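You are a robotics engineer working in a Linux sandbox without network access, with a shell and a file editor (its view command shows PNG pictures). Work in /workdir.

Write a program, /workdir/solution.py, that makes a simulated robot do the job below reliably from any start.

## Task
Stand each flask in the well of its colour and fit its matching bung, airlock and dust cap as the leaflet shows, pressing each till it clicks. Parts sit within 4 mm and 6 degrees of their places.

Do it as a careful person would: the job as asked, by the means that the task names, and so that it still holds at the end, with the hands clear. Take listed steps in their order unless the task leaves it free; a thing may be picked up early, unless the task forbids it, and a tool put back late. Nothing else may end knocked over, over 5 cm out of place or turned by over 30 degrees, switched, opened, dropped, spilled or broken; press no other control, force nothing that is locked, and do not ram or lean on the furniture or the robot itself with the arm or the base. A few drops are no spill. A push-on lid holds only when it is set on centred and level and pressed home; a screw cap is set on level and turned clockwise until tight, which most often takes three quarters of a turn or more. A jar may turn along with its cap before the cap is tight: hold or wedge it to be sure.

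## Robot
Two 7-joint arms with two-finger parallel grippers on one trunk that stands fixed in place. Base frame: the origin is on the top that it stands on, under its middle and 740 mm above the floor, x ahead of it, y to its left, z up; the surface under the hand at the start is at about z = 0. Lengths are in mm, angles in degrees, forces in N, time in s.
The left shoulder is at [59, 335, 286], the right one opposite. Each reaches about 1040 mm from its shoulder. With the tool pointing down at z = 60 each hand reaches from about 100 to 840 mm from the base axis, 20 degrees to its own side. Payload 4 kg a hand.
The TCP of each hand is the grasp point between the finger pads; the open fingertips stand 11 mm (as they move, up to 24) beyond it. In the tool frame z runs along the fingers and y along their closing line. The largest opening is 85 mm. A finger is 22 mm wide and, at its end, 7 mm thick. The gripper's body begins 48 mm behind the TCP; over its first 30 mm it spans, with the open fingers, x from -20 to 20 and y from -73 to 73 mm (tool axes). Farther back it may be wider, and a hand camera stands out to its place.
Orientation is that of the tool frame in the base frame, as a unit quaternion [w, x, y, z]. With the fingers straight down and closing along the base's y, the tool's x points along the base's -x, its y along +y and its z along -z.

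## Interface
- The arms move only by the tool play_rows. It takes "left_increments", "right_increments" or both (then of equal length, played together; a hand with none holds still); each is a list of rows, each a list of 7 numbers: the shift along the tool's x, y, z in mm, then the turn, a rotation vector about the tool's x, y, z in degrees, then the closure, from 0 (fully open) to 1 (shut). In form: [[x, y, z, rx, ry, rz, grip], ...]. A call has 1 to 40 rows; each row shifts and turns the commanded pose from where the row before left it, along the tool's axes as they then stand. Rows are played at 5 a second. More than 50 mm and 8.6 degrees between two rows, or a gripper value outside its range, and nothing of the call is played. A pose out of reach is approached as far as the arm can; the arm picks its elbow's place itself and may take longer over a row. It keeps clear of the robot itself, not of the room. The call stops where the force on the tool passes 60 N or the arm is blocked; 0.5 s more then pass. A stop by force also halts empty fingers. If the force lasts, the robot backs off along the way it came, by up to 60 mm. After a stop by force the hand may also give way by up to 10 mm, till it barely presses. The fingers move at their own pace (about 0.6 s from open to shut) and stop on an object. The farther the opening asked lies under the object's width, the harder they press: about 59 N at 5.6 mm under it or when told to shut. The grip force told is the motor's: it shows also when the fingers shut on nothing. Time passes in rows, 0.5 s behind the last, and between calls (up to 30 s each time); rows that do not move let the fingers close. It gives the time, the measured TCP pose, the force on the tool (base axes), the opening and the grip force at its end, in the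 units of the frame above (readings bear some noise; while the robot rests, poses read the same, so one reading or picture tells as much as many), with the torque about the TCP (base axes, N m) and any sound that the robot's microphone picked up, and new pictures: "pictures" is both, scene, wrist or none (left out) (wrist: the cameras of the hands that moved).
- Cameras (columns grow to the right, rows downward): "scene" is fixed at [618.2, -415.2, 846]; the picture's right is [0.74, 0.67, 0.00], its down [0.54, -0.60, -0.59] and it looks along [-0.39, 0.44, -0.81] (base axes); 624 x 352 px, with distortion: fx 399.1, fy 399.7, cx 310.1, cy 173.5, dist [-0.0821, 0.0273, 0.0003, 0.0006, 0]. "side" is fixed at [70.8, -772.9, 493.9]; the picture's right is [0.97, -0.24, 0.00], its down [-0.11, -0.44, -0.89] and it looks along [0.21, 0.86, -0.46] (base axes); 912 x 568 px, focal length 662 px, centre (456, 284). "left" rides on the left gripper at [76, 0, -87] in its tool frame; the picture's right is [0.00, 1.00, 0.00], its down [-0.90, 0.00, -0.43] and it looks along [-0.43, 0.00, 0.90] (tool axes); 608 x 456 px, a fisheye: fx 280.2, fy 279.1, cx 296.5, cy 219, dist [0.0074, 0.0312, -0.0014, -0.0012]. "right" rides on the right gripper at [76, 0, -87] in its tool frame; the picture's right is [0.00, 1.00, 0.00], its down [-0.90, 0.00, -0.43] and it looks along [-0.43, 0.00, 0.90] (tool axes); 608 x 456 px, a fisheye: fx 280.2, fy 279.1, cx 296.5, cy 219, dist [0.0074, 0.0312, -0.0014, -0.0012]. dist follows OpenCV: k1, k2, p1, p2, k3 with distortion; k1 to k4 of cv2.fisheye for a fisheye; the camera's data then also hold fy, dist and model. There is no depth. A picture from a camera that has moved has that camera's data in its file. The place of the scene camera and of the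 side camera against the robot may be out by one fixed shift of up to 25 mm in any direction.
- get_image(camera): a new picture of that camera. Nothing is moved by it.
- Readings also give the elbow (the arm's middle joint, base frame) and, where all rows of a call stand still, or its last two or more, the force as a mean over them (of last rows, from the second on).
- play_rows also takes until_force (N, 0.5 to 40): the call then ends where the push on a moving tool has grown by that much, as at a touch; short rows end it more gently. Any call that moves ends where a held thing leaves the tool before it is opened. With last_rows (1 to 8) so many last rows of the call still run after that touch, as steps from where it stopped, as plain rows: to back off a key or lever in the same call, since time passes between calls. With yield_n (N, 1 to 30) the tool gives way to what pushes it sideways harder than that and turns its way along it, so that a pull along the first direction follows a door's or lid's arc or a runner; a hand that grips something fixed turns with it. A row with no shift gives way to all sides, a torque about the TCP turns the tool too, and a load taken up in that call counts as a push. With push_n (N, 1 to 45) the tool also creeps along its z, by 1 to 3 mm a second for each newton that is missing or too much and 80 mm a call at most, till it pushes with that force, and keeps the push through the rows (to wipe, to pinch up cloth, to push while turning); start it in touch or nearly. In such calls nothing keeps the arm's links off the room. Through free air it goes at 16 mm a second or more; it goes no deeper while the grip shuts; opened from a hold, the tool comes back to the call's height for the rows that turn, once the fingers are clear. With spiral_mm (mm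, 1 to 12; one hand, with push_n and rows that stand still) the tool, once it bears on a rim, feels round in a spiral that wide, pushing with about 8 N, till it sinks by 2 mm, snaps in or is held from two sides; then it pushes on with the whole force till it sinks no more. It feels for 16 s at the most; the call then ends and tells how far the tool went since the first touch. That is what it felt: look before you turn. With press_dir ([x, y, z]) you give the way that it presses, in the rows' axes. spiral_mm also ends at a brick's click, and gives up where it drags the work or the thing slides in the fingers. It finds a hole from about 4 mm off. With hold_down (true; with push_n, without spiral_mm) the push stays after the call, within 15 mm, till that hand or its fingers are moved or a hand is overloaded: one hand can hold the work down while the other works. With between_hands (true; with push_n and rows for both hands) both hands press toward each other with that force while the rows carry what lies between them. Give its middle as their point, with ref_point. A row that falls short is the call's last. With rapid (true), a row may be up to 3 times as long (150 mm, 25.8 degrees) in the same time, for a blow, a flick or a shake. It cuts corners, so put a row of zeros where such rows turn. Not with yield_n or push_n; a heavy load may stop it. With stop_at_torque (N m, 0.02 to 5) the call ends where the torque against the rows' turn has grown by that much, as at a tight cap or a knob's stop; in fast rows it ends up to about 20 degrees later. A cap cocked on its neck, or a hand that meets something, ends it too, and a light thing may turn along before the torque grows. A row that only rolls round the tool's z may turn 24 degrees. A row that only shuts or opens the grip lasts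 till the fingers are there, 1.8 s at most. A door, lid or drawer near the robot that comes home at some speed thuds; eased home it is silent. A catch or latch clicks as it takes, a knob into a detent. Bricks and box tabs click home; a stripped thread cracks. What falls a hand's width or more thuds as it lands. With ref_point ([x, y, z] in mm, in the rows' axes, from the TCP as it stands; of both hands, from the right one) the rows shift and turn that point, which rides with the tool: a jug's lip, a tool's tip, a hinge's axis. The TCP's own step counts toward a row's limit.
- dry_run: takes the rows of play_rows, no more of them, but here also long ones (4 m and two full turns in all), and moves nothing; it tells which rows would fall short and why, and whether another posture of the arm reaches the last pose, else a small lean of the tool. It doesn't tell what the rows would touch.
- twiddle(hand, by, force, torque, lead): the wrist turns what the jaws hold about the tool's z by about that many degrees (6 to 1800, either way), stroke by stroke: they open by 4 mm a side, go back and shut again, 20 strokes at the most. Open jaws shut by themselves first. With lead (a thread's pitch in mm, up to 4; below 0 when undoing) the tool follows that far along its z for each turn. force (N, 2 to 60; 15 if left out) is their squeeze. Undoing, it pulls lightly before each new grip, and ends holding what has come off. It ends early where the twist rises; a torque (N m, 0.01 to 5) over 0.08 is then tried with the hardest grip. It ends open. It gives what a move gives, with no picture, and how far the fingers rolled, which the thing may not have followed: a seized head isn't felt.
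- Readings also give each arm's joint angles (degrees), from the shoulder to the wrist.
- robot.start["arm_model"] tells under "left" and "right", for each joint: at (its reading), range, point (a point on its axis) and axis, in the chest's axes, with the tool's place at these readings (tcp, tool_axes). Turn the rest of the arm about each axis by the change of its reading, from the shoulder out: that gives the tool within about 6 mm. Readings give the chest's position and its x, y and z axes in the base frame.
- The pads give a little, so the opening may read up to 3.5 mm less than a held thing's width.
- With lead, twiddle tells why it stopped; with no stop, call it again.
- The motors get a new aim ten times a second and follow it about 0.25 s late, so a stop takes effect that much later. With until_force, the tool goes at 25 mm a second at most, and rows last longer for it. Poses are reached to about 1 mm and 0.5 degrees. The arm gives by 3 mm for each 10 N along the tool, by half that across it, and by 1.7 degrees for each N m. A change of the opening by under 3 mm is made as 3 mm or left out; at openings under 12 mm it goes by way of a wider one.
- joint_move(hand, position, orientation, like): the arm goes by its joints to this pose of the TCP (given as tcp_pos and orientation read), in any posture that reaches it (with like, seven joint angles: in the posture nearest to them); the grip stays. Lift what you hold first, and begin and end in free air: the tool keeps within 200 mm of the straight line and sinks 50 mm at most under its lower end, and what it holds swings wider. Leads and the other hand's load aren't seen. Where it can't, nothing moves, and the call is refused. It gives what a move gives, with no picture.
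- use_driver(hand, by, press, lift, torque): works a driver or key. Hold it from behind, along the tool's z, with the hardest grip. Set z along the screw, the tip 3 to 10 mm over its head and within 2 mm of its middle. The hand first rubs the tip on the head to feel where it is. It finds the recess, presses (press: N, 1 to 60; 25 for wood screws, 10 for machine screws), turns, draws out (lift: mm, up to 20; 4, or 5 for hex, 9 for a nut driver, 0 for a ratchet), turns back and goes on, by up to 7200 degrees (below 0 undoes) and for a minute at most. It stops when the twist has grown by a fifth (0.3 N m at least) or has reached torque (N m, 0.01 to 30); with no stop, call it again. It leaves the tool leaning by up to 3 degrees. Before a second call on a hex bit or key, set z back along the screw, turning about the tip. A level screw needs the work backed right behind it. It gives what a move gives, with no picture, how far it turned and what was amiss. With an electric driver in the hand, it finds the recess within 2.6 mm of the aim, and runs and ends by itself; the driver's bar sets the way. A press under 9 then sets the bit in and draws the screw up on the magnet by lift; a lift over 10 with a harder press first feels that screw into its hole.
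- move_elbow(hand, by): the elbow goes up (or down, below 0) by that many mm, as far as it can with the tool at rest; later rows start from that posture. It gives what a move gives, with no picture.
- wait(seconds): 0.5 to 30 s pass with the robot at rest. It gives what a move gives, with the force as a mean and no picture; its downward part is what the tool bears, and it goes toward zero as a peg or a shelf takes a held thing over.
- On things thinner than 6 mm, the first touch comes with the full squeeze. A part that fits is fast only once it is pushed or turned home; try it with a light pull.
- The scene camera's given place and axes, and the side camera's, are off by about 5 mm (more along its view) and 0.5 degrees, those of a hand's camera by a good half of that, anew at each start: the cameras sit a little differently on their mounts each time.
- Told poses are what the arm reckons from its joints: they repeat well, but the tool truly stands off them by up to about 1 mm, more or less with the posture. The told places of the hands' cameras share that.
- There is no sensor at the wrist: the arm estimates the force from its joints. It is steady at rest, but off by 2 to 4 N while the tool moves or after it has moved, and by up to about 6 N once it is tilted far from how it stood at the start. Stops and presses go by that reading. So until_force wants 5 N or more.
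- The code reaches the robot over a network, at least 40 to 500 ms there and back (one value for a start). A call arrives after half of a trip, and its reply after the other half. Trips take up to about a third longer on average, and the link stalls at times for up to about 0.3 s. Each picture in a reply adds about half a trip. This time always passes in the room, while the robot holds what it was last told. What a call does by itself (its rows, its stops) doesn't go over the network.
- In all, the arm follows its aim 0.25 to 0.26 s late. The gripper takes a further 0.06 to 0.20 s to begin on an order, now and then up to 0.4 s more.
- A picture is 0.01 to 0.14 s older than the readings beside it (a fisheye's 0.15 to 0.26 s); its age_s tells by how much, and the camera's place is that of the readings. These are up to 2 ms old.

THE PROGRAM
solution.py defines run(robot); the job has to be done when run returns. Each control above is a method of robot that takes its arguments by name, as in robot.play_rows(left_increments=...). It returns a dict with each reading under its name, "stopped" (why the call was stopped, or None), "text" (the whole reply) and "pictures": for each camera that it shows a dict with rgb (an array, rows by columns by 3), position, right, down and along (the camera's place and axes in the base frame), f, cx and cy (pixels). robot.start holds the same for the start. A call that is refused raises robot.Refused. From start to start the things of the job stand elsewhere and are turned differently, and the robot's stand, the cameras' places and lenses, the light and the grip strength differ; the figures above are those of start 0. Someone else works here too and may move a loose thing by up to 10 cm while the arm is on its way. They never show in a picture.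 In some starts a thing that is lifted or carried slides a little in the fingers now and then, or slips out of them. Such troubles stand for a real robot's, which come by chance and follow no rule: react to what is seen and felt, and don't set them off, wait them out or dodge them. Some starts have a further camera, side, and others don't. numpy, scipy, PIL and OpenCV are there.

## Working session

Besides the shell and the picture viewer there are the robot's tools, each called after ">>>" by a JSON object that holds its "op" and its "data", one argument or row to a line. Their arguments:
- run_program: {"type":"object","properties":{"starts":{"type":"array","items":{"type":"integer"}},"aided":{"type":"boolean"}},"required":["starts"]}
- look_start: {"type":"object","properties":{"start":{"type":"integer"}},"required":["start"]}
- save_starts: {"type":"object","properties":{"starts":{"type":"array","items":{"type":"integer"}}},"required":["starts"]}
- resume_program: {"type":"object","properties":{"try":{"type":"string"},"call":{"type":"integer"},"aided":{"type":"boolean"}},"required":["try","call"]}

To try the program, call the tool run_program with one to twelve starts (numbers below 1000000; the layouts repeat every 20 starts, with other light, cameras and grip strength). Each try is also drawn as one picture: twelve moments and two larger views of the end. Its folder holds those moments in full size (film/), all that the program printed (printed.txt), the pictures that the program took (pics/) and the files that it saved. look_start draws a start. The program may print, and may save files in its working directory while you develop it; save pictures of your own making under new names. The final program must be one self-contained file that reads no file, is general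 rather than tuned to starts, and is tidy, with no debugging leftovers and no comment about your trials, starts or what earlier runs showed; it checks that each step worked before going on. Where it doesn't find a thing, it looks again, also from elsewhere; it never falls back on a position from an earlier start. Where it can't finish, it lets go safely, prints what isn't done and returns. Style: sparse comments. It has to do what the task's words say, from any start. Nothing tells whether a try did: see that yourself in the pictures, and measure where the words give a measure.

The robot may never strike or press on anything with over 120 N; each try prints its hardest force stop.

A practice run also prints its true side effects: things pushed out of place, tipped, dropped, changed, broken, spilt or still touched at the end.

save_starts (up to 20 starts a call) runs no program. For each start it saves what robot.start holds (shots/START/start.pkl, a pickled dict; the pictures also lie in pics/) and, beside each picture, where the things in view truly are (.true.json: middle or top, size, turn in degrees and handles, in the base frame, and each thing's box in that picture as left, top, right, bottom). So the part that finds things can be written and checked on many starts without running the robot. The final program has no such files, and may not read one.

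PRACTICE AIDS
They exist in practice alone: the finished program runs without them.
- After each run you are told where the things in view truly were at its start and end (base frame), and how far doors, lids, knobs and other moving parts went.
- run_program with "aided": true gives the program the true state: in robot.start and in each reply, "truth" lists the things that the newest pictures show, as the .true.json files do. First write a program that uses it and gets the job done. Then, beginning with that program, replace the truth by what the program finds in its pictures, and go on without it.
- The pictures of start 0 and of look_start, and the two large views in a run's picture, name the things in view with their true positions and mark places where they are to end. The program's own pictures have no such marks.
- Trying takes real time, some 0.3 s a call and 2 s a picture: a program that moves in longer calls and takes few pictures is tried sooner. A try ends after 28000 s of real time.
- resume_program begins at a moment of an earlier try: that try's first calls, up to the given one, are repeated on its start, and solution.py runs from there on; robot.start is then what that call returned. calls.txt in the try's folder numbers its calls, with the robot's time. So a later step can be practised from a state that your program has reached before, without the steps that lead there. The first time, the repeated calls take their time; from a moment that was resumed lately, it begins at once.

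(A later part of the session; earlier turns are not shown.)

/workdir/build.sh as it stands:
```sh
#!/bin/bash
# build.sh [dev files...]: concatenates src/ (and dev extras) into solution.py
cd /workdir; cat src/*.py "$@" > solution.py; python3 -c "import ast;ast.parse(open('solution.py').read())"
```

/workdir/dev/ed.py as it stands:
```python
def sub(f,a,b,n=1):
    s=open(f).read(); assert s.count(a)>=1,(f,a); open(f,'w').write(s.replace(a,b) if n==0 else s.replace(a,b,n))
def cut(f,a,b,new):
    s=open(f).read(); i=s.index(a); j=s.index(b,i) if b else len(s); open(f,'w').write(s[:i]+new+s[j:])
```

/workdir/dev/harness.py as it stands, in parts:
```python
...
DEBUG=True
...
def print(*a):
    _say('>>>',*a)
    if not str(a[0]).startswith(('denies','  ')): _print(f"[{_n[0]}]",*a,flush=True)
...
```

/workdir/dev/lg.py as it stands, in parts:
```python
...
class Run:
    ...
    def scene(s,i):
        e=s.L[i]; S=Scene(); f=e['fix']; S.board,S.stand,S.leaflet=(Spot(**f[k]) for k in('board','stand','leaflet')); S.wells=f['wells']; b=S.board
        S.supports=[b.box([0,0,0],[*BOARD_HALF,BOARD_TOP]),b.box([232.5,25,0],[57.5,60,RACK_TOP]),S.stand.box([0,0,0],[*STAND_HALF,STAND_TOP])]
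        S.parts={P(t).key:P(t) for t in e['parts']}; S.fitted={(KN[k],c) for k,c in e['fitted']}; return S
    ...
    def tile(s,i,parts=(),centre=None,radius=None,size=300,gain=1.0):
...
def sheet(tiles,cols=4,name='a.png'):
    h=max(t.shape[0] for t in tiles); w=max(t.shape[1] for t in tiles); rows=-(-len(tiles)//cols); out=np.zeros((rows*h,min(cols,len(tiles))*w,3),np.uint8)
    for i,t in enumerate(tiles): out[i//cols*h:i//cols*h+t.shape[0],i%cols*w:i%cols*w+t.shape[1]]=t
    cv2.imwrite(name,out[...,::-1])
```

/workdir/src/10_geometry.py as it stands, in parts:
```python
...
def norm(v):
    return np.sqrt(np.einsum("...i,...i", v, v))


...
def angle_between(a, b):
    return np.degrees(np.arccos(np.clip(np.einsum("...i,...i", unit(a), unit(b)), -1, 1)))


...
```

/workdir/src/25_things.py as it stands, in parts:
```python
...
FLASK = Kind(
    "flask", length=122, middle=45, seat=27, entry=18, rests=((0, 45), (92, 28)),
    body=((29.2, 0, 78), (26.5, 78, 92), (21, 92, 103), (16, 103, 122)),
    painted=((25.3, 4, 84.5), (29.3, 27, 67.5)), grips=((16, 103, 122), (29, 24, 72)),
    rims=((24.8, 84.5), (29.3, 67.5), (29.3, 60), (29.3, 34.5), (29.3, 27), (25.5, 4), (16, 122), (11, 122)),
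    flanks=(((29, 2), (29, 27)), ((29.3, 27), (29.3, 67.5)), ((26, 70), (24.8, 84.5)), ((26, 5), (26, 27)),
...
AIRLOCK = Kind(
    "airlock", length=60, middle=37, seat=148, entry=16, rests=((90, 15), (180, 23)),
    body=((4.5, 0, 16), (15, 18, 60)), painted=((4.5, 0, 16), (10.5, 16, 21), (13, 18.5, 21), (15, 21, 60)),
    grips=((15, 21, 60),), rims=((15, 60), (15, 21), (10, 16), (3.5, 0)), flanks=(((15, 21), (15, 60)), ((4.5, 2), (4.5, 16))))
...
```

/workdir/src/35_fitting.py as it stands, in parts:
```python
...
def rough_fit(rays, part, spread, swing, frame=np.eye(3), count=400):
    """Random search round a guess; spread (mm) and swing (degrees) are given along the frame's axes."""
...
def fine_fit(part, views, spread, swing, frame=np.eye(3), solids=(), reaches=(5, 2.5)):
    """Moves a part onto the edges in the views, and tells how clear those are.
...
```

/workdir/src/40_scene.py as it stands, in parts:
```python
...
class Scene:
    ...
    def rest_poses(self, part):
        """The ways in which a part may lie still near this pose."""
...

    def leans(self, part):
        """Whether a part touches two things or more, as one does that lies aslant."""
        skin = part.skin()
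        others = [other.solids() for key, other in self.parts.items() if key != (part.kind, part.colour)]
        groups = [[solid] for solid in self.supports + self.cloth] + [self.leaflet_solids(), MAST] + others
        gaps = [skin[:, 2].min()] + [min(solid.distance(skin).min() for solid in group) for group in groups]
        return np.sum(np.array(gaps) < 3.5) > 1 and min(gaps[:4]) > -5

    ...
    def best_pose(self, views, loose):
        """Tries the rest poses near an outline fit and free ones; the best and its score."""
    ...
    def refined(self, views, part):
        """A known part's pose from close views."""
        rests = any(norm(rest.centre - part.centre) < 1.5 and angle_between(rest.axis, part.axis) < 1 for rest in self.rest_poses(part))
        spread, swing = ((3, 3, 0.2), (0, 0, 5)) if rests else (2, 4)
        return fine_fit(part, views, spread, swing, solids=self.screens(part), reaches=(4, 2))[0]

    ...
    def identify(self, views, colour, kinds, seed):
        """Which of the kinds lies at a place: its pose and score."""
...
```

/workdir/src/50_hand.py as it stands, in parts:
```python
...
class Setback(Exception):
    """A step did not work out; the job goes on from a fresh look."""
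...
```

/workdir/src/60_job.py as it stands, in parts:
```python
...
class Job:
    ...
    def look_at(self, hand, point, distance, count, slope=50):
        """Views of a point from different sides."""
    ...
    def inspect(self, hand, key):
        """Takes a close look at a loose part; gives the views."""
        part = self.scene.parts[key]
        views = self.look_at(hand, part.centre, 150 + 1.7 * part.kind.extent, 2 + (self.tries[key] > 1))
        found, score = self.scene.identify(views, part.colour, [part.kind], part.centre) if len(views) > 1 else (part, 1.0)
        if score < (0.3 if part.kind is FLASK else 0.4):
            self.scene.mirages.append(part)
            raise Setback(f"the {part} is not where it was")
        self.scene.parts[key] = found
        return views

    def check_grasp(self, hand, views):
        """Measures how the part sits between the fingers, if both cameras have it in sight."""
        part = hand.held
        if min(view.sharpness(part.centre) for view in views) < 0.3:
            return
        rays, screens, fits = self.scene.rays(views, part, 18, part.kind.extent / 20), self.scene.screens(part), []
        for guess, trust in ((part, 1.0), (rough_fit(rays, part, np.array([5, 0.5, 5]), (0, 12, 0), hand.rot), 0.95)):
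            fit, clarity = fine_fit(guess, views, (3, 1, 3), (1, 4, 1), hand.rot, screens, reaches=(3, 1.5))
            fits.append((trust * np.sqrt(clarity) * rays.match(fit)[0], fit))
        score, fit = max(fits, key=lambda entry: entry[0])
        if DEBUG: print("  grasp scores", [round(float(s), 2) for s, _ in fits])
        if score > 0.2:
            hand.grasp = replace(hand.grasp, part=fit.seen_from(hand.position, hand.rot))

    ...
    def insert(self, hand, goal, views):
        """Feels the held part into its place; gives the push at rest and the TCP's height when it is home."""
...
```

```bash
cd /workdir && grep -B3 "inspect red flask #13" runs/020_start25/dbg.txt | cut -c1-220;  grep -B3 "inspect yellow airlock" runs/020_start39/dbg.txt | cut -c1-220; cat > dev/t.py <<'EOF'
from lg import *
T=[]
for name,ids,key in (('020_start25',(12,13,14),(FLASK,'red')),('020_start39',(87,88,89),(AIRLOCK,'yellow'))):
    R=Run(name); a=R.scene(ids[0]).parts[key]; b=R.scene(ids[2]).parts[key]
    print(a.centre,a.axis,b.centre,b.axis)
    T+=[R.tile(i,[p],a.centre,a.kind.extent*1.9) for i in ids[:2] for p in (a,b)]
sheet(T,4)
EOF
OMP_NUM_THREADS=1 python3 dev/t.py
```

```text
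[39 114s] stock 12 cpu 12
[43 134s] >>>        flask [(0, -83, 0.55, 0.32), (23, -81, 0.63, 0.28), (135, 57, 0.6, 0.29)]
[43 134s] >>>    seed red [499. 153.  44.] [('flask', 0.65)] flask 0.33
[43 134s] inspect red flask #13 [492.7 142.6  65.2] t23 err [-17.3 -13.4  12.2] t60
[365 743s] >>> denies red airlock 0.71
[376 777s] >>>        airlock [(90, -111, 0.64, 0.16), (90, 66, 0.71, 0.16), (180, 4, 0.74, 0.16), (7, 152, 0.81, 0.33), (173, -30, 0.79, 0.25)]
[376 777s] >>>    seed yellow [355. -33.  40.] [('airlock', 0.81)] airlock 0.46
[376 777s] inspect yellow airlock #88 [359.4 -25.8  23.7] t7 err [  4.4  10.2 -13.3] t31
--
[395 826s] stock 12 cpu 54
[407 862s] >>>        airlock [(27, 85, 0.81, 0.4), (153, -97, 0.77, 0.24)]
[407 862s] >>>    seed yellow [355. -33.  42.] [('airlock', 0.8)] airlock 0.51
[407 862s] inspect yellow airlock #96 [354.9 -35.7  35.3] t27 err [-0.1  0.3 -1.7] t31
[498.56445846 152.93558471  44.37644962] [0.85126586 0.1299597  0.50838658] [491.77080128 148.81545936  50.45573962] [ 0.05911486 -0.38770295  0.91988687]
[355.38113654 -33.19622508  39.86623463] [0.03659743 0.44055192 0.89698084] [358.68080838 -25.42407731  30.60764957] [-0.10558844  0.05561774  0.99285334]
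```

View /workdir/a.png

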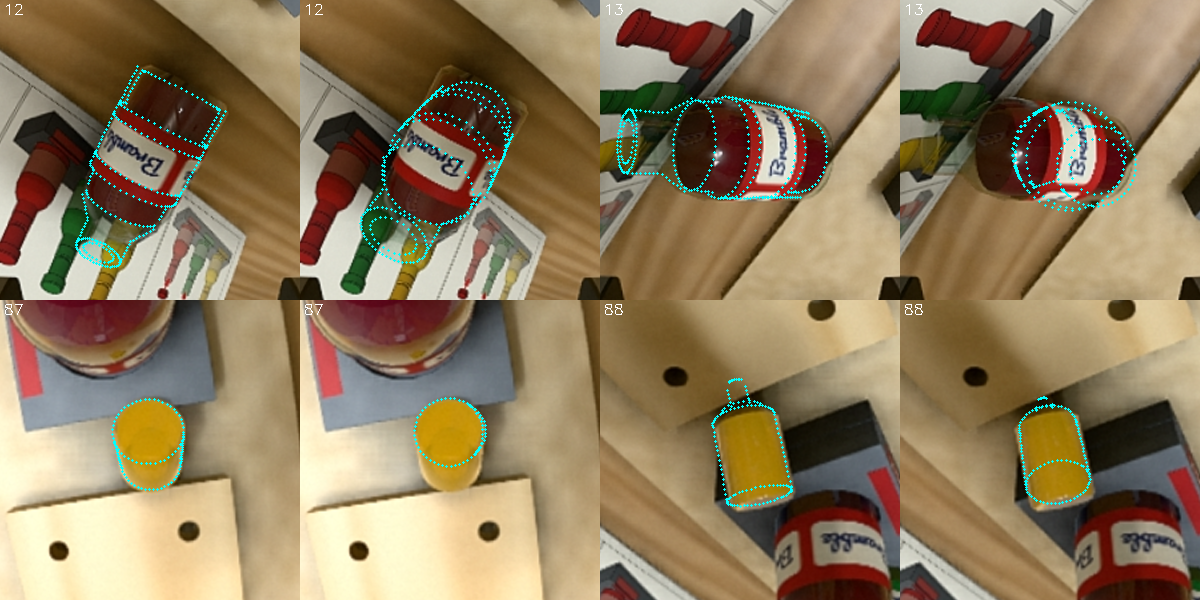

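```bash
cd /workdir && grep -vE ">>>    |>>>       |denies|grasp sc" runs/020_start25/dbg.txt | cut -c1-140 | sed -n '/^\[9[0-9] /,/^\[14[0-9] /p' | head -30; echo; grep -vE ">>>    |>>>       |denies|grasp sc" runs/020_start21/dbg.txt | cut -c1-140 | grep -B7 -A3 "press False"; grep -vE ">>>    |>>>       |denies|grasp sc" runs/020_start39/dbg.txt | cut -c1-140 | grep -B7 -A3 "press False"; grep -hE "stock|fixtures" runs/020_start39/dbg.txt | head -3;  grep -B12 "stock" runs/020_start39/dbg.txt | head -0; sed -n '1,/stock/p' runs/020_start39/dbg.txt | grep seed | grep yellow | cut -c1-170
```

```text
[94 230s] inspect yellow flask #29 [334.4 301.2  70.4] t0 err [ 0.4 -0.8  0.4] t0
[94 230s]   pick left w32 slant 0 tilt 0 open 48 cost 9.8
[97 235s]   refined [334.7 301.4  70.7] t0 err [ 0.7 -0.6  0.7] t0 [0.2 0.2 0.2]
[106 251s]   held #31 w31.7 f42.7 [340.5  97.5 163.3] t1 err [-0.5 -0.5  0.3] t0 change [-0.8 -0.2  0.2] 1.1 deg 
[106 251s] >>>   aim [0. 0. 0.]
[110 256s]   held #33 w31.7 f43.2 [341.5  98.2 116. ] t0 err [-0.5  0.2 -0. ] t1 change [ 0.4 -0.7 -0.2] 0.2 deg 
[110 256s] >>>   aim [0. 0. 0.]
[115 262s]     lower True to [ 0.4 -0.5 15.1] F [-0.6 -1.4 -3. ]
[118 263s]   held #35 w31.7 f43.1 [340.5  97.5 115.9] t1 err [-0.5  0.5  0.9] t1 change [-0.9 -0.3  0.1] 0.7 deg 
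[118 263s] >>>   aim [0. 0. 0.]
[121 268s]     lower True to [ 0.6  0.5 14.7] F [ 0.7 -1.  -1.4]
[124 269s]   held #37 w31.7 f43.1 [340.9  96.9 115.7] t0 err [-0.1 -0.1  0.7] t1 change [-0.   0.2 -0.1] 0.4 deg 
[124 269s] >>>   aim [0. 0. 0.]
[129 276s]     lower True to [ 1.8 -0.7 14.9] F [-0.8 -2.9 -4.1]
[132 277s]   held #39 w31.7 f42.9 [342.1  97.8 116.3] t1 err [ 0.1 -0.2  0.3] t1 change [-1.   0.2  0.2] 1.0 deg 
[132 277s] >>>   aim [0. 0. 0.]
[135 283s]     lower True to [-1.4 -0.5  0.7] F [-0.2 -1.4 -2.3]
[136 284s]     lower True to [-1.1 -0.5  0.6] F [-0.2 -1.1 -2.6]
[149 307s] inspect red flask #45 [511.7 155.2  53.3] t60 err [ 1.7 -0.8  0.3] t60

[144 334s]   pick left w31 slant 0 tilt 0 open 47 cost 10.2
[151 350s]   refined [ 121.9 -181.6   13.5] t0 err [ 0.9  0.4 -0.5] t0 [-0.4 -0.1  0. ]
[160 368s]   held #42 w28.0 f15.5 [361.2  92.1 225.7] t0 err [-0.8 -0.9  0.7] t0 change [-1.   0.7 -0.2] 0.1 deg flask at [0.4 1.1]
[160 368s] >>>   aim [0.3 0.6 1.6]
[165 375s]   held #44 w30.8 f33.6 [363.8  93.3 174.5] t1 err [-0.2  0.3  0.5] t0 change [ 0.7 -0.3 -0.6] 0.3 deg flask at [0.4 1.1]
[165 375s] >>>   aim [-0.   0.5  1.6]
[170 383s]     lower True to [ 0.  -0.3  0.3] F [-1.2 -1.1  2. ]
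[181 396s]     press False peak 35 at [ 1.2 -0.9 -4.5] w 30.8 47.1
[193 417s] inspect yellow bung #50 [363.3  93.  151.5] t1 err [-0.7  0.  -0.5] t0
[208 440s]     press True peak 43 at [ 0.6 -2.  10.4] w 0.0 39.0
[217 460s] inspect red bung #52 [210.6 283.7  22.5] t0 err [-0.4 -0.3 -0.5] t0
[215 476s]   pick right w31 slant 0 tilt 0 open 47 cost 11.8
[219 487s]   refined [189.7 320.2  22.3] t0 err [-0.3  0.2 -0.7] t0 [ 0.1 -0.1 -0. ]
[230 512s]   held #60 w28.0 f18.2 [343.5  33.8 225.4] t1 err [-0.5 -0.2  0.4] t0 change [-0.  -0.7 -0.6] 0.8 deg flask at [-0.1  1.2]
[230 512s] >>>   aim [ 0.1  1.9 -0.7]
[234 518s]   held #62 w30.4 f30.2 [344.8  34.1 171.1] t0 err [-0.2 -0.9 -0.9] t1 change [0.  0.9 0.2] 0.1 deg flask at [-0.1  1.2]
[234 518s] >>>   aim [ 0.6  1.9 -1. ]
[239 527s]     lower True to [0.  0.1 2.3] F [-0.9 -0.3  0.4]
[256 549s]     press False peak 47 at [ 1.4  1.  -1.9] w 30.0 48.3
[268 572s] inspect red bung #68 [345.2  34.5 151.8] t1 err [-0.8 -0.5 -0.2] t0
[285 598s]     press True peak 42 at [ 0.  -3.8 13.2] w 0.0 41.5
[293 615s] inspect green airlock #70 [ 429.6 -138.2   24. ] t90 err [ 0.6 -0.2 -0. ] t90
[27 96s] >>>   fixtures [0.26 0.95 0.8 ]
[27 96s] stock 12 cpu 13
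[395 826s] stock 12 cpu 54
[27 96s] >>>    seed yellow [250. 428.  70.] [('flask', 0.82)] flask 0.54
[27 96s] >>>    seed yellow [352. -28.  50.] [('airlock', 0.82), ('bung', 0.77), ('dust cap', 0.75)] airlock 0.58
[27 96s] >>>    seed yellow [214.  68.  23.] [('bung', 0.86), ('dust cap', 0.72)] bung 0.68
[27 96s] >>>    seed yellow [232. 464.  31.] [('dust cap', 0.05)] dust cap 0.0
[27 96s] >>>    seed yellow [226. 452.   7.] [('dust cap', 0.0)] dust cap 0.0
[27 96s] >>>    seed yellow [256. 458.  23.] [('dust cap', 0.0)] dust cap 0.0
[27 96s] >>>    seed yellow [238. 476.   7.] [('dust cap', 0.05)] dust cap 0.0
[27 96s] >>>    seed yellow [226. -46.  15.] [('dust cap', 0.49)] dust cap 0.4
[27 96s] >>>    seed yellow [226. -46.  15.] [('dust cap', 0.49)] dust cap 0.4
```

```bash
cd /workdir && python3 - <<'EOF'
import sys; sys.path.insert(0,'dev')
from ed import *
f='src/40_scene.py'
sub(f,'''        rests = any(norm(rest.centre - part.centre) < 1.5 and angle_between(rest.axis, part.axis) < 1 for rest in self.rest_poses(part))
        spread, swing = ((3, 3, 0.2), (0, 0, 5)) if rests else (2, 4)
''','''        spread, swing = ((3, 3, 0.2), (0, 0, 5)) if self.rests(part) else (2, 4)
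''')
sub(f,'''    def leans(self''','''    def rests(self, part):
        return any(norm(rest.centre - part.centre) < 1.5 and angle_between(rest.axis, part.axis) < 1 for rest in self.rest_poses(part))

    def leans(self''')
f='src/60_job.py'
cut(f,'''        part = self.scene.parts[key]
        views = self.look_at''','''        if score < (0.3''','''        scene, part = self.scene, self.scene.parts[key]
        views = self.look_at(hand, part.centre, 150 + 1.7 * part.kind.extent, 2 if scene.rests(part) and self.tries[key] < 2 else 3)
        if len(views) < 2:
            return views
        found, score = max(scene.best_pose(views, part), scene.identify(views, part.colour, [part.kind], part.centre), key=lambda fit: fit[1])
        if DEBUG: print("   seed", round(float(score), 2))
''')
sub(f,'''            self.scene.mirages.append(part)
            raise Setback(f"the {part} is not where it was")
        self.scene.parts[key] = found''','''            scene.mirages.append(part)
            raise Setback(f"the {part} is not where it was")
        scene.parts[key] = found''')
sub(f,'''        for guess, trust in ((part, 1.0), (rough_fit(rays, part, np.array([5, 0.5, 5]), (0, 12, 0), hand.rot), 0.95)):
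            fit, clarity = fine_fit(guess, views, (3, 1, 3), (1, 4, 1), hand.rot, screens, reaches=(3, 1.5))
''','''        slipped = rough_fit(rays, part, np.array([5, 0.5, 5]), (0, 12, 0), hand.rot)
        for guess, swing, trust in ((part, 0.05 * part.kind.extent, 1.0), (slipped, 5, 0.92)):
            fit, clarity = fine_fit(guess, views, (3, 1, 3), (0.5, swing, 0.5), hand.rot, screens, reaches=(3, 1.5))
''')
EOF
./build.sh dev/harness.py
```

```text
(no output)
```

>>> {"op": "run_program", "data": {
  "starts": [23,40,44,52,54,57,58,49],
  "aided": true
}}

```text
start 23: the program ran to its end; ended at 1257 s after 680 calls; force stops 0; side effects: none; picture: runs/021_start23/film.png
truly, at the start (base frame, mm): slate flask stand middle [340.0, 10.0, 27.0], turned -90.0 degrees; ginger flask middle [289.0, 315.0, 70.0], turned 134.0 degrees; nettle flask middle [86.0, 248.0, 27.0], turned 87.0 degrees; bramble flask middle [390.0, 199.0, 70.0], turned -112.0 degrees; rubber bung middle [232.0, -58.0, 23.0], turned -76.0 degrees; airlock middle [475.0, -165.0, 15.0], turned -21.0 degrees; dust cap middle [144.0, -102.0, 7.0], turned -127.0 degrees; rubber bung middle [177.0, 1.0, 23.0], turned -170.0 degrees; airlock middle [412.0, -220.0, 24.0], turned -8.0 degrees; dust cap middle [214.0, -274.0, 16.0], turned -117.0 degrees; rubber bung middle [256.0, 156.0, 23.0], turned -71.0 degrees; airlock middle [400.0, -294.0, 24.0], turned 84.0 degrees; dust cap middle [56.0, -193.0, 7.0], turned -179.0 degrees; airlock leaflet middle [635.0, 28.0, 133.0], turned -86.0 degrees; teal t-shirt middle [308.0, -539.0, 35.0], its own corners (two of the hem, then the upper outer ends) [[333.0, -599.0, 1.0], [286.0, -548.0, 1.0], [319.0, -433.0, 1.0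], [348.0, -515.0, 1.0]], the middle of its top edge [330.0, -523.0, 77.0], 17% lying open; airlock parts board middle [305.0, 10.0, 13.0], turned -90.0 degrees
truly, at the end (base frame, mm): slate flask stand middle [340.0, 10.0, 27.0], turned -90.0 degrees; ginger flask middle [340.0, 97.0, 88.0], turned 115.0 degrees; nettle flask middle [341.0, 10.0, 88.0], turned 119.0 degrees; bramble flask middle [341.0, -79.0, 88.0], turned -130.0 degrees; rubber bung middle [340.0, 97.0, 151.0], turned -42.0 degrees; airlock middle [340.0, 97.0, 178.0], turned 10.0 degrees; dust cap middle [340.0, 97.0, 206.0], turned -93.0 degrees; rubber bung middle [341.0, 10.0, 151.0], turned 175.0 degrees; airlock middle [341.0, 10.0, 178.0], turned 170.0 degrees; dust cap middle [341.0, 10.0, 206.0], turned -119.0 degrees; rubber bung middle [341.0, -79.0, 151.0], turned -92.0 degrees; airlock middle [341.0, -79.0, 178.0], turned -86.0 degrees; dust cap middle [341.0, -79.0, 206.0], turned -162.0 degrees
[48] the right arm was held up; looking again
[148] the right arm was held up; looking again
[176] the left arm was held up; looking again
[662] All parts are fitted.
[662] end real 1523 cpu 85

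start 40: the program ran to its end; ended at 1012 s after 553 calls; force stops 0; side effects: none; picture: runs/021_start40/film.png
truly, at the start (base frame, mm): slate flask stand middle [367.0, 50.0, 27.0], turned 88.0 degrees; ginger flask middle [424.0, 335.0, 70.0], turned 53.0 degrees; nettle flask middle [260.0, 230.0, 70.0], turned 38.0 degrees; bramble flask middle [408.0, 249.0, 70.0], turned 92.0 degrees; rubber bung middle [158.0, -13.0, 14.0], turned 66.0 degrees; airlock middle [428.0, -125.0, 24.0], turned -29.0 degrees; dust cap middle [257.0, 39.0, 16.0], turned -126.0 degrees; rubber bung middle [210.0, 306.0, 23.0], turned 119.0 degrees; airlock middle [296.0, -354.0, 15.0], turned -90.0 degrees; dust cap middle [245.0, -206.0, 16.0], turned -176.0 degrees; rubber bung middle [190.0, -188.0, 23.0], turned 119.0 degrees; airlock middle [363.0, -269.0, 15.0], turned 172.0 degrees; dust cap middle [81.0, -33.0, 7.0], turned 98.0 degrees; airlock leaflet middle [617.0, 62.0, 133.0], turned -85.0 degrees; airlock parts board middle [305.0, 60.0, 13.0], turned -90.0 degrees; teal t-shirt middle [308.0, -489.0, 35.0], its own corners (two of the hem, then the upper outer ends) [[333.0, -549.0, 1.0], [286.0, -498.0, 1.0], [319.0, -383.0, 1.0], [348.0, -465.0, 1.0]], the middle of its top edge [330.0, -473.0, 77.0], 17% lying open
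truly, at the end (base frame, mm): slate flask stand middle [368.0, 50.0, 27.0], turned 88.0 degrees; ginger flask middle [365.0, -38.0, 88.0], turned 40.0 degrees; nettle flask middle [368.0, 50.0, 88.0], turned 40.0 degrees; bramble flask middle [371.0, 139.0, 88.0], turned 77.0 degrees; rubber bung middle [365.0, -38.0, 151.0], turned 104.0 degrees; airlock middle [365.0, -38.0, 178.0], turned 96.0 degrees; dust cap middle [365.0, -38.0, 206.0], turned -75.0 degrees; rubber bung middle [368.0, 50.0, 151.0], turned 105.0 degrees; airlock middle [368.0, 50.0, 178.0], turned -93.0 degrees; dust cap middle [368.0, 50.0, 206.0], turned -177.0 degrees; rubber bung middle [371.0, 139.0, 151.0], turned 177.0 degrees; airlock middle [371.0, 139.0, 178.0], turned -64.0 degrees; dust cap middle [371.0, 139.0, 206.0], turned 162.0 degrees
[552] All parts are fitted.
[552] end real 1304 cpu 67

start 44: the program ran to its end; ended at 2370 s after 1057 calls; force stops 0; side effects: none; picture: runs/021_start44/film.png
truly, at the start (base frame, mm): slate flask stand middle [296.0, 52.0, 27.0], turned -92.0 degrees; ginger flask middle [357.0, 358.0, 70.0], turned 36.0 degrees; nettle flask middle [192.0, 346.0, 70.0], turned -175.0 degrees; bramble flask middle [323.0, 251.0, 70.0], turned -92.0 degrees; rubber bung middle [72.0, -56.0, 14.0], turned -137.0 degrees; airlock middle [402.0, -149.0, 15.0], turned -33.0 degrees; dust cap middle [212.0, 35.0, 16.0], turned -177.0 degrees; rubber bung middle [175.0, 187.0, 23.0], turned 153.0 degrees; airlock middle [357.0, -207.0, 24.0], turned -45.0 degrees; dust cap middle [349.0, -259.0, 16.0], turned -175.0 degrees; rubber bung middle [151.0, 95.0, 23.0], turned 45.0 degrees; airlock middle [244.0, -146.0, 40.0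], turned -92.0 degrees; dust cap middle [70.0, 106.0, 7.0], turned 159.0 degrees; airlock leaflet middle [562.0, 83.0, 133.0], turned -92.0 degrees; airlock parts board middle [261.0, 53.0, 13.0], turned -92.0 degrees
truly, at the end (base frame, mm): slate flask stand middle [296.0, 52.0, 27.0], turned -92.0 degrees; ginger flask middle [299.0, 140.0, 88.0], turned 17.0 degrees; nettle flask middle [296.0, 52.0, 88.0], turned 103.0 degrees; bramble flask middle [294.0, -35.0, 88.0], turned -100.0 degrees; rubber bung middle [299.0, 140.0, 151.0], turned -39.0 degrees; airlock middle [299.0, 140.0, 178.0], turned -60.0 degrees; dust cap middle [299.0, 140.0, 206.0], turned -176.0 degrees; rubber bung middle [296.0, 52.0, 151.0], turned 140.0 degrees; airlock middle [296.0, 52.0, 178.0], turned -139.0 degrees; dust cap middle [296.0, 52.0, 206.0], turned -57.0 degrees; rubber bung middle [294.0, -35.0, 151.0], turned 19.0 degrees; airlock middle [294.0, -35.0, 178.0], turned -82.0 degrees; dust cap middle [294.0, -35.0, 206.0], turned 122.0 degrees
[297] the red airlock is not where it was; looking again
[477] the red airlock is not where it was; looking again
[566] the red airlock is not where it was; looking again
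[653] the red airlock is not where it was; looking again
[730] the red airlock is not where it was; looking again
[779] the red airlock is not where it was; looking again
[800] the red airlock is not where it was; looking again
solution.py:563: RuntimeWarning: Mean of empty slice.
  middle = points.mean(0)
  ret = um.true_divide(
[1052] All parts are fitted.
[1052] end real 2594 cpu 168

start 52: the program ran to its end; ended at 1046 s after 565 calls; force stops 0; side effects: none; picture: runs/021_start52/film.png
truly, at the start (base frame, mm): slate flask stand middle [340.0, 10.0, 27.0], turned -90.0 degrees; ginger flask middle [309.0, 308.0, 70.0], turned 14.0 degrees; nettle flask middle [225.0, 210.0, 70.0], turned -90.0 degrees; bramble flask middle [426.0, 202.0, 70.0], turned 109.0 degrees; rubber bung middle [135.0, -22.0, 14.0], turned 65.0 degrees; airlock middle [502.0, -147.0, 15.0], turned -158.0 degrees; dust cap middle [138.0, -147.0, 7.0], turned 155.0 degrees; rubber bung middle [194.0, 111.0, 23.0], turned 151.0 degrees; airlock middle [210.0, -249.0, 24.0], turned 171.0 degrees; dust cap middle [165.0, -239.0, 13.0], turned 70.0 degrees; rubber bung middle [208.0, 333.0, 14.0], turned -157.0 degrees; airlock middle [407.0, -235.0, 24.0], turned 175.0 degrees; dust cap middle [260.0, -123.0, 16.0], turned -99.0 degrees; airlock leaflet middle [621.0, -72.0, 133.0], turned -96.0 degrees; airlock parts board middle [305.0, 10.0, 13.0], turned -90.0 degrees; teal t-shirt middle [308.0, -539.0, 35.0], its own corners (two of the hem, then the upper outer ends) [[333.0, -599.0, 1.0], [286.0, -548.0, 1.0], [319.0, -433.0, 1.0], [348.0, -515.0, 1.0]], the middle of its top edge [330.0, -523.0, 77.0], 17% lying open
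truly, at the end (base frame, mm): slate flask stand middle [340.0, 10.0, 27.0], turned -90.0 degrees; ginger flask middle [341.0, 99.0, 88.0], turned 2.0 degrees; nettle flask middle [341.0, 11.0, 88.0], turned -87.0 degrees; bramble flask middle [340.0, -79.0, 88.0], turned 95.0 degrees; rubber bung middle [341.0, 99.0, 151.0], turned 123.0 degrees; airlock middle [341.0, 99.0, 178.0], turned 140.0 degrees; dust cap middle [341.0, 99.0, 206.0], turned -150.0 degrees; rubber bung middle [341.0, 11.0, 151.0], turned 145.0 degrees; airlock middle [341.0, 11.0, 178.0], turned -95.0 degrees; dust cap middle [341.0, 11.0, 206.0], turned 101.0 degrees; rubber bung middle [340.0, -79.0, 151.0], turned 105.0 degrees; airlock middle [340.0, -79.0, 178.0], turned -126.0 degrees; dust cap middle [340.0, -79.0, 206.0], turned -82.0 degrees
[356] there is no way to take the red airlock; looking again
[564] All parts are fitted.
[564] end real 1338 cpu 78

start 54: the program ran to its end; ended at 1210 s after 585 calls; force stops 0; side effects: none; picture: runs/021_start54/film.png
truly, at the start (base frame, mm): slate flask stand middle [297.0, -34.0, 27.0], turned -90.0 degrees; ginger flask middle [264.0, 368.0, 27.0], turned 8.0 degrees; nettle flask middle [45.0, 136.0, 27.0], turned 86.0 degrees; bramble flask middle [349.0, 163.0, 70.0], turned -113.0 degrees; rubber bung middle [81.0, -107.0, 14.0], turned 135.0 degrees; airlock middle [365.0, -232.0, 24.0], turned -29.0 degrees; dust cap middle [205.0, -164.0, 16.0], turned -177.0 degrees; rubber bung middle [204.0, 100.0, 23.0], turned -146.0 degrees; airlock middle [204.0, -265.0, 24.0], turned 170.0 degrees; dust cap middle [233.0, -343.0, 16.0], turned -6.0 degrees; rubber bung middle [216.0, 6.0, 23.0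], turned 56.0 degrees; airlock middle [376.0, -320.0, 24.0], turned -23.0 degrees; dust cap middle [31.0, -201.0, 7.0], turned 126.0 degrees; airlock leaflet middle [520.0, -122.0, 133.0], turned -93.0 degrees; teal t-shirt middle [258.0, -589.0, 35.0], its own corners (two of the hem, then the upper outer ends) [[283.0, -649.0, 1.0], [236.0, -598.0, 1.0], [269.0, -483.0, 1.0], [298.0, -565.0, 1.0]], the middle of its top edge [280.0, -573.0, 77.0], 17% lying open; airlock parts board middle [262.0, -34.0, 13.0], turned -90.0 degrees
truly, at the end (base frame, mm): slate flask stand middle [297.0, -34.0, 27.0], turned -90.0 degrees; ginger flask middle [298.0, 53.0, 88.0], turned 114.0 degrees; nettle flask middle [297.0, -34.0, 88.0], turned 38.0 degrees; bramble flask middle [297.0, -123.0, 88.0], turned -144.0 degrees; rubber bung middle [298.0, 53.0, 151.0], turned -149.0 degrees; airlock middle [298.0, 53.0, 178.0], turned 46.0 degrees; dust cap middle [298.0, 53.0, 206.0], turned -173.0 degrees; rubber bung middle [297.0, -34.0, 151.0], turned -166.0 degrees; airlock middle [297.0, -34.0, 178.0], turned -109.0 degrees; dust cap middle [297.0, -34.0, 206.0], turned 28.0 degrees; rubber bung middle [297.0, -123.0, 151.0], turned 11.0 degrees; airlock middle [297.0, -123.0, 178.0], turned 139.0 degrees; dust cap middle [297.0, -123.0, 206.0], turned 158.0 degrees
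[369] there is no way to take the green airlock; looking again
[579] All parts are fitted.
[579] end real 1475 cpu 89

start 57: the program ran to its end; ended at 1285 s after 620 calls; force stops 0; side effects: none; picture: runs/021_start57/film.png
truly, at the start (base frame, mm): slate flask stand middle [350.0, 13.0, 27.0], turned -89.0 degrees; ginger flask middle [214.0, 183.0, 70.0], turned 13.0 degrees; nettle flask middle [211.0, 276.0, 70.0], turned -133.0 degrees; bramble flask middle [422.0, 213.0, 70.0], turned 30.0 degrees; rubber bung middle [206.0, -45.0, 23.0], turned 103.0 degrees; airlock middle [392.0, -144.0, 24.0], turned 74.0 degrees; dust cap middle [116.0, -173.0, 7.0], turned -121.0 degrees; rubber bung middle [234.0, 112.0, 23.0], turned -89.0 degrees; airlock middle [384.0, -371.0, 15.0], turned 94.0 degrees; dust cap middle [179.0, -227.0, 13.0], turned 107.0 degrees; rubber bung middle [398.0, 349.0, 15.0], turned -2.0 degrees; airlock middle [280.0, -328.0, 15.0], turned 174.0 degrees; dust cap middle [107.0, -68.0, 7.0], turned -138.0 degrees; airlock leaflet middle [616.0, -58.0, 133.0], turned -90.0 degrees; airlock parts board middle [315.0, 13.0, 13.0], turned -89.0 degrees; teal t-shirt middle [308.0, -539.0, 35.0], its own corners (two of the hem, then the upper outer ends) [[333.0, -599.0, 1.0], [286.0, -548.0, 1.0], [319.0, -433.0, 1.0], [348.0, -515.0, 1.0]], the middle of its top edge [330.0, -523.0, 77.0], 17% lying open
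truly, at the end (base frame, mm): slate flask stand middle [351.0, 13.0, 27.0], turned -90.0 degrees; ginger flask middle [351.0, 101.0, 88.0], turned -15.0 degrees; nettle flask middle [351.0, 12.0, 88.0], turned -148.0 degrees; bramble flask middle [352.0, -76.0, 88.0], turned 14.0 degrees; rubber bung middle [351.0, 101.0, 151.0], turned 106.0 degrees; airlock middle [393.0, -143.0, 24.0], turned 75.0 degrees; dust cap middle [116.0, -173.0, 7.0], turned -121.0 degrees; rubber bung middle [351.0, 12.0, 151.0], turned -97.0 degrees; airlock middle [351.0, 12.0, 178.0], turned 101.0 degrees; dust cap middle [351.0, 12.0, 206.0], turned 168.0 degrees; rubber bung middle [352.0, -76.0, 151.0], turned -59.0 degrees; airlock middle [352.0, -76.0, 178.0], turned -49.0 degrees; dust cap middle [352.0, -76.0, 206.0], turned -131.0 degrees
[386] there is no way to take the yellow airlock; looking again
[406] there is no way to take the yellow airlock; looking again
[427] there is no way to take the yellow airlock; looking again
[443] there is no way to take the yellow airlock; looking again
[464] there is no way to take the yellow airlock; looking again
[479] there is no way to take the yellow airlock; looking again
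[497] there is no way to take the yellow airlock; looking again
[519] there is no way to take the yellow airlock; looking again
[620] Not done: yellow airlock, yellow dust cap
[620] end real 1558 cpu 131

start 58: the program ran to its end; ended at 1051 s after 551 calls; force stops 0; side effects: none; picture: runs/021_start58/film.png
truly, at the start (base frame, mm): slate flask stand middle [340.0, 10.0, 27.0], turned -90.0 degrees; ginger flask middle [397.0, 400.0, 28.0], turned -5.0 degrees; nettle flask middle [108.0, 78.0, 27.0], turned -78.0 degrees; bramble flask middle [360.0, 210.0, 70.0], turned -90.0 degrees; rubber bung middle [127.0, -55.0, 14.0], turned -61.0 degrees; airlock middle [434.0, -8.0, 24.0], turned 115.0 degrees; dust cap middle [222.0, -181.0, 16.0], turned 175.0 degrees; rubber bung middle [316.0, 296.0, 23.0], turned -97.0 degrees; airlock middle [375.0, -427.0, 15.0], turned -75.0 degrees; dust cap middle [440.0, -249.0, 14.0], turned 34.0 degrees; rubber bung middle [191.0, 291.0, 23.0], turned -19.0 degrees; airlock middle [198.0, -229.0, 24.0], turned 140.0 degrees; dust cap middle [248.0, -85.0, 16.0], turned 119.0 degrees; airlock leaflet middle [612.0, 39.0, 133.0], turned -98.0 degrees; airlock parts board middle [305.0, 10.0, 13.0], turned -90.0 degrees; teal t-shirt middle [308.0, -539.0, 35.0], its own corners (two of the hem, then the upper outer ends) [[333.0, -599.0, 1.0], [286.0, -548.0, 1.0], [319.0, -433.0, 1.0], [348.0, -515.0, 1.0]], the middle of its top edge [330.0, -523.0, 77.0], 17% lying open
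truly, at the end (base frame, mm): slate flask stand middle [340.0, 10.0, 27.0], turned -90.0 degrees; ginger flask middle [341.0, 97.0, 88.0], turned -132.0 degrees; nettle flask middle [340.0, 11.0, 88.0], turned -8.0 degrees; bramble flask middle [340.0, -79.0, 88.0], turned -98.0 degrees; rubber bung middle [341.0, 97.0, 151.0], turned -28.0 degrees; airlock middle [341.0, 97.0, 178.0], turned 86.0 degrees; dust cap middle [341.0, 97.0, 206.0], turned 180.0 degrees; rubber bung middle [340.0, 11.0, 151.0], turned -103.0 degrees; airlock middle [340.0, 11.0, 178.0], turned -102.0 degrees; dust cap middle [340.0, 11.0, 206.0], turned 46.0 degrees; rubber bung middle [340.0, -79.0, 151.0], turned -12.0 degrees; airlock middle [340.0, -79.0, 178.0], turned -130.0 degrees; dust cap middle [340.0, -79.0, 206.0], turned 164.0 degrees
[433] the fingers missed the yellow dust cap; looking again
[550] All parts are fitted.
[550] end real 1329 cpu 70

start 49: the program ran to its end; ended at 1007 s after 495 calls; force stops 0; side effects: none; picture: runs/021_start49/film.png
truly, at the start (base frame, mm): slate flask stand middle [352.0, 60.0, 27.0], turned -92.0 degrees; ginger flask middle [411.0, 457.0, 27.0], turned 176.0 degrees; nettle flask middle [210.0, 327.0, 70.0], turned 79.0 degrees; bramble flask middle [390.0, 262.0, 70.0], turned 9.0 degrees; rubber bung middle [121.0, -70.0, 14.0], turned -142.0 degrees; airlock middle [431.0, -123.0, 24.0], turned -11.0 degrees; dust cap middle [119.0, 15.0, 7.0], turned -16.0 degrees; rubber bung middle [269.0, 149.0, 23.0], turned 25.0 degrees; airlock middle [417.0, -209.0, 24.0], turned -138.0 degrees; dust cap middle [228.0, -232.0, 16.0], turned -47.0 degrees; rubber bung middle [165.0, 176.0, 16.0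], turned 86.0 degrees; airlock middle [242.0, -170.0, 24.0], turned 154.0 degrees; dust cap middle [241.0, -33.0, 16.0], turned -135.0 degrees; airlock leaflet middle [600.0, 51.0, 133.0], turned -84.0 degrees; airlock parts board middle [317.0, 61.0, 13.0], turned -92.0 degrees
truly, at the end (base frame, mm): slate flask stand middle [353.0, 60.0, 27.0], turned -92.0 degrees; ginger flask middle [355.0, 148.0, 88.0], turned -157.0 degrees; nettle flask middle [353.0, 60.0, 88.0], turned 109.0 degrees; bramble flask middle [351.0, -28.0, 88.0], turned -59.0 degrees; rubber bung middle [355.0, 148.0, 151.0], turned -97.0 degrees; airlock middle [355.0, 148.0, 178.0], turned 139.0 degrees; dust cap middle [355.0, 148.0, 206.0], turned -28.0 degrees; rubber bung middle [353.0, 60.0, 151.0], turned 3.0 degrees; airlock middle [353.0, 60.0, 178.0], turned 167.0 degrees; dust cap middle [353.0, 60.0, 206.0], turned -15.0 degrees; rubber bung middle [351.0, -28.0, 151.0], turned 27.0 degrees; airlock middle [351.0, -28.0, 178.0], turned -156.0 degrees; dust cap middle [351.0, -28.0, 206.0], turned -136.0 degrees
[493] All parts are fitted.
[493] end real 1302 cpu 53
```

```bash
cd /workdir; python3 dev/stats.py 021 | cut -c1-175; echo; grep -hE "refused|route|held up| ! " runs/021_start23/dbg.txt | cut -c1-330 | head -14
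```

```text
021_start23 flask [232 526s]   held #54 w30.8 f27.2 [335.5  10.7 161.3] t3 err [ 0.5 -0.3  0.3] t3 change [-2.7  0.2  3.6] 3.1 deg
021_start23 airlock [474 940s]   set down green airlock [225. 208.  24.] [1. 0. 0.]
021_start40 airlock [355 645s]   set down green airlock [225. 159.  24.] [1. 0. 0.]
021_start44 dust cap [322 627s]   set down green dust cap [182. 253.  16.] [0. 0. 1.]
021_start44 airlock [351 702s]   set down green airlock [302. 293.  24.] [1. 0. 0.]
021_start44 dust cap [417 829s]   set down yellow dust cap [162.  33.  16.] [0. 0. 1.]
021_start44 dust cap [439 872s]   set down yellow dust cap [162.  33.  16.] [0. 0. 1.]
021_start44 dust cap [460 914s]   set down yellow dust cap [162.  33.  16.] [0. 0. 1.]
021_start52 airlock [377 718s]   set down red airlock [223. 208.  24.] [1. 0. 0.]
021_start54 flask [67 193s]     lower True to [ 0.2 -0.1 14. ] F [ 0.9  0.4 -2.7]
021_start54 airlock [398 856s]   set down green airlock [180. 166.  24.] [1. 0. 0.]
021_start57 bung [262 524s]     press False peak 52 at [ 1.1 -1.  -2.7] w 30.0 50.4
021_start58 dust cap [511 982s]   held #123 w37.1 f24.2 [339.8 -81.3 282.6] t1 err [-1.2 -3.3  0.6] t0 change [ 2.9 -0.3 -2.1] 1.0 deg flask at [ 0.6 -0.9]
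flask     inspect sd [0.7 0.6 0.3 0.4] score>= 0.4 held mean [-0.  -0.   0.5  0.1] sd [0.5 0.5 0.5 0.7] touch [-0.5  0.7 14. ] press []
bung      inspect sd [0.5 0.6 0.5 0.2] score>= 0.55 held mean [ 0.  -0.1  0.1  0. ] sd [0.8 0.7 0.8 0.6] touch [0.4 1.1 2.3] press [19.  33.  52.  -3.4 -0.2 13. ]
airlock   inspect sd [0.8 0.6 0.2 0.2] score>= 0.4 held mean [-0.5 -0.1 -0.5  0.1] sd [0.6 0.6 0.7 1. ] touch [-0.6  0.9  2.8] press [18.  26.  38.  -2.4 -0.3  1.3]
dust cap  inspect sd [0.6 0.8 0.5 0.6] score>= 0.58 held mean [-0.2 -0.  -0.6  0.2] sd [0.8 0.9 0.6 0.7] touch [-0.6  0.9  3.1] press [11.  20.  29.  -1.7 -0.2  1.7]

[1 3s]    route 4 0.1s [  30.   28.   64.   87.  -25.   81. -145.] [ -42.   24.  -75.  105. -155.  -71.  -41.]
[45 145s]    refused joint_move was refused: it found no way there; nothing moved [ 77.  40. -30. 108.  84.  40.   6.] [102. 240. 116.]
[46 147s]    refused joint_move was refused: it found no way there; nothing moved [ 77.  40. -30. 108.  84.  40.   6.] [102. 240. 116.]
[47 149s]    refused joint_move was refused: it found no way there; nothing moved [ 77.  40. -30. 108.  84.  40.   6.] [102. 240. 116.]
[48 151s] >>> the right arm was held up; looking again
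[136 296s]    route 5 0.7s [ 73.  54.  14.  58. 142. -86. 126.] [ 138.   74.   45.   61.   16.   76. -131.]
[145 333s]    refused joint_move was refused: it found no way there; nothing moved [ 138.   74.   45.   61.   16.   76. -131.] [ 15. 249. 106.]
[146 335s]    refused joint_move was refused: it found no way there; nothing moved [ 138.   74.   45.   61.   16.   76. -131.] [ 15. 249. 106.]
[147 337s]    refused joint_move was refused: it found no way there; nothing moved [ 138.   74.   45.   61.   16.   76. -131.] [ 15. 249. 106.]
[148 338s] >>> the right arm was held up; looking again
[149 340s]    route 3 1.1s [ 138.   70.   44.   62.   19.   76. -128.] [ -20.  -25.    0.   70.    0.  100. -100.]
[172 392s]    refused joint_move was refused: it found no way there; nothing moved [154.  55. -30. 130.  28.  72. 139.] [ 15. 254. 106.]
[173 394s]    refused joint_move was refused: it found no way there; nothing moved [154.  55. -30. 130.  28.  72. 139.] [ 15. 254. 106.]
[174 395s]    refused joint_move was refused: it found no way there; nothing moved [154.  55. -30. 130.  28.  72. 139.] [ 15. 254. 106.]
```

```bash
cd /workdir && grep -E "red airlock|seed red" runs/021_start44/dbg.txt | cut -c1-150 | head -24; grep -hE "inspect yellow airlock" runs/021_start57/dbg.txt | head -3;  grep -hE -A1 "inspect red airlock" runs/021_start52/dbg.txt; grep -hE -A1 "inspect green airlock" runs/021_start54/dbg.txt
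```

```text
[27 81s] >>>    seed red [322. 253.  70.] [('flask', 0.67)] flask 0.5
[27 81s] >>>    seed red [154.  91.  40.] [('bung', 0.89), ('dust cap', 0.82), ('airlock', 0.78)] bung 0.76
[27 81s] >>>    seed red [ 76. 109.  15.] [('dust cap', 0.91), ('airlock', 0.62)] dust cap 0.72
[27 81s] >>>    seed red [ 244. -149.   50.] [('airlock', 0.67)] airlock 0.41
[27 81s] >>>    seed red [94. 97. 31.] [('airlock', 0.0)] airlock 0.0
[27 81s] >>>    seed red [256. -17.  50.] [('airlock', 0.6)] airlock 0.25
[27 81s] >>>    seed red [256. -47.  50.] [('airlock', 0.58)] airlock 0.25
[27 81s] >>>    seed red [124.  97.   7.] [('airlock', 0.01)] airlock 0.0
[27 81s] >>>    seed red [ 244. -149.   50.] [('airlock', 0.67)] airlock 0.41
[31 102s] >>>    seed red [323. 252.  54.] [('flask', 0.67)] flask 0.48
[131 287s] >>>    seed red [152.  95.  24.] [('bung', 0.92)] bung 0.72
[297 566s] >>>    seed red [ 245. -147.   46.] [('airlock', 0.67)] airlock 0.36
[297 566s] >>> the red airlock is not where it was; looking again
[309 590s] >>>    seed red [293. -36. 191.] [('airlock', 0.01)] airlock 0.0
[309 590s] >>>    seed red [ 244. -143.   50.] [('airlock', 0.64)] airlock 0.39
[309 590s] >>>    seed red [88. 67. 31.] [('airlock', 0.01)] airlock 0.0
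[309 590s] >>>    seed red [82. 91. 23.] [('airlock', 0.0)] airlock 0.0
[309 590s] >>>    seed red [250. -29.  70.] [('airlock', 0.64)] airlock 0.38
[309 590s] >>>    seed red [256. -11.  50.] [('airlock', 0.65)] airlock 0.38
[309 590s] >>>    seed red [256. -11.  50.] [('airlock', 0.65)] airlock 0.38
[477 943s] >>>    seed red [261. -28.  37.] [('airlock', 0.74)] airlock 0.33
[477 943s] >>> the red airlock is not where it was; looking again
[487 964s] >>>    seed red [293. -36. 191.] [('airlock', 0.01)] airlock 0.0
[487 964s] >>>    seed red [76. 97. 23.] [('airlock', 0.03)] airlock 0.0
[386 752s] inspect yellow airlock #88 [ 392.9 -142.5   24.1] t90 err [0.9 0.5 0.1] t90
[406 805s] inspect yellow airlock #95 [ 392.7 -142.7   24. ] t90 err [0.7 0.3 0. ] t90
[427 860s] inspect yellow airlock #102 [ 392.5 -143.    23.9] t90 err [ 0.5 -0.  -0.1] t90
[356 663s] inspect red airlock #85 [ 406.6 -234.1   23.9] t90 err [-1.4  0.9 -0.1] t90
[356 663s] >>> there is no way to take the red airlock; looking again
--
[371 697s] inspect red airlock #92 [ 408.8 -235.4   23.7] t90 err [ 0.8 -0.4 -0.3] t90
[371 697s]   pick right w60 slant 180 tilt 0 open 76 cost 18.7
--
[402 764s] inspect red airlock #98 [215.4 202.8  23.7] t90 err [ 0.4 -0.2 -0.3] t90
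[402 764s]   pick left w30 slant 45 tilt 45 open 46 cost 8.7
[369 771s] inspect green airlock #87 [ 204.2 -264.9   24.1] t90 err [0.2 0.1 0.1] t90
[369 771s] >>> there is no way to take the green airlock; looking again
--
[392 834s] inspect green airlock #94 [ 204.  -265.4   23.8] t90 err [ 0.  -0.4 -0.2] t90
[392 834s]   pick left w60 slant 180 tilt 15 open 66 cost 25.4
--
[425 926s] inspect green airlock #100 [173.1 151.6  23.8] t90 err [-0.9 -0.4 -0.2] t90
[425 926s]   pick left w30 slant 45 tilt 45 open 46 cost 8.7
```

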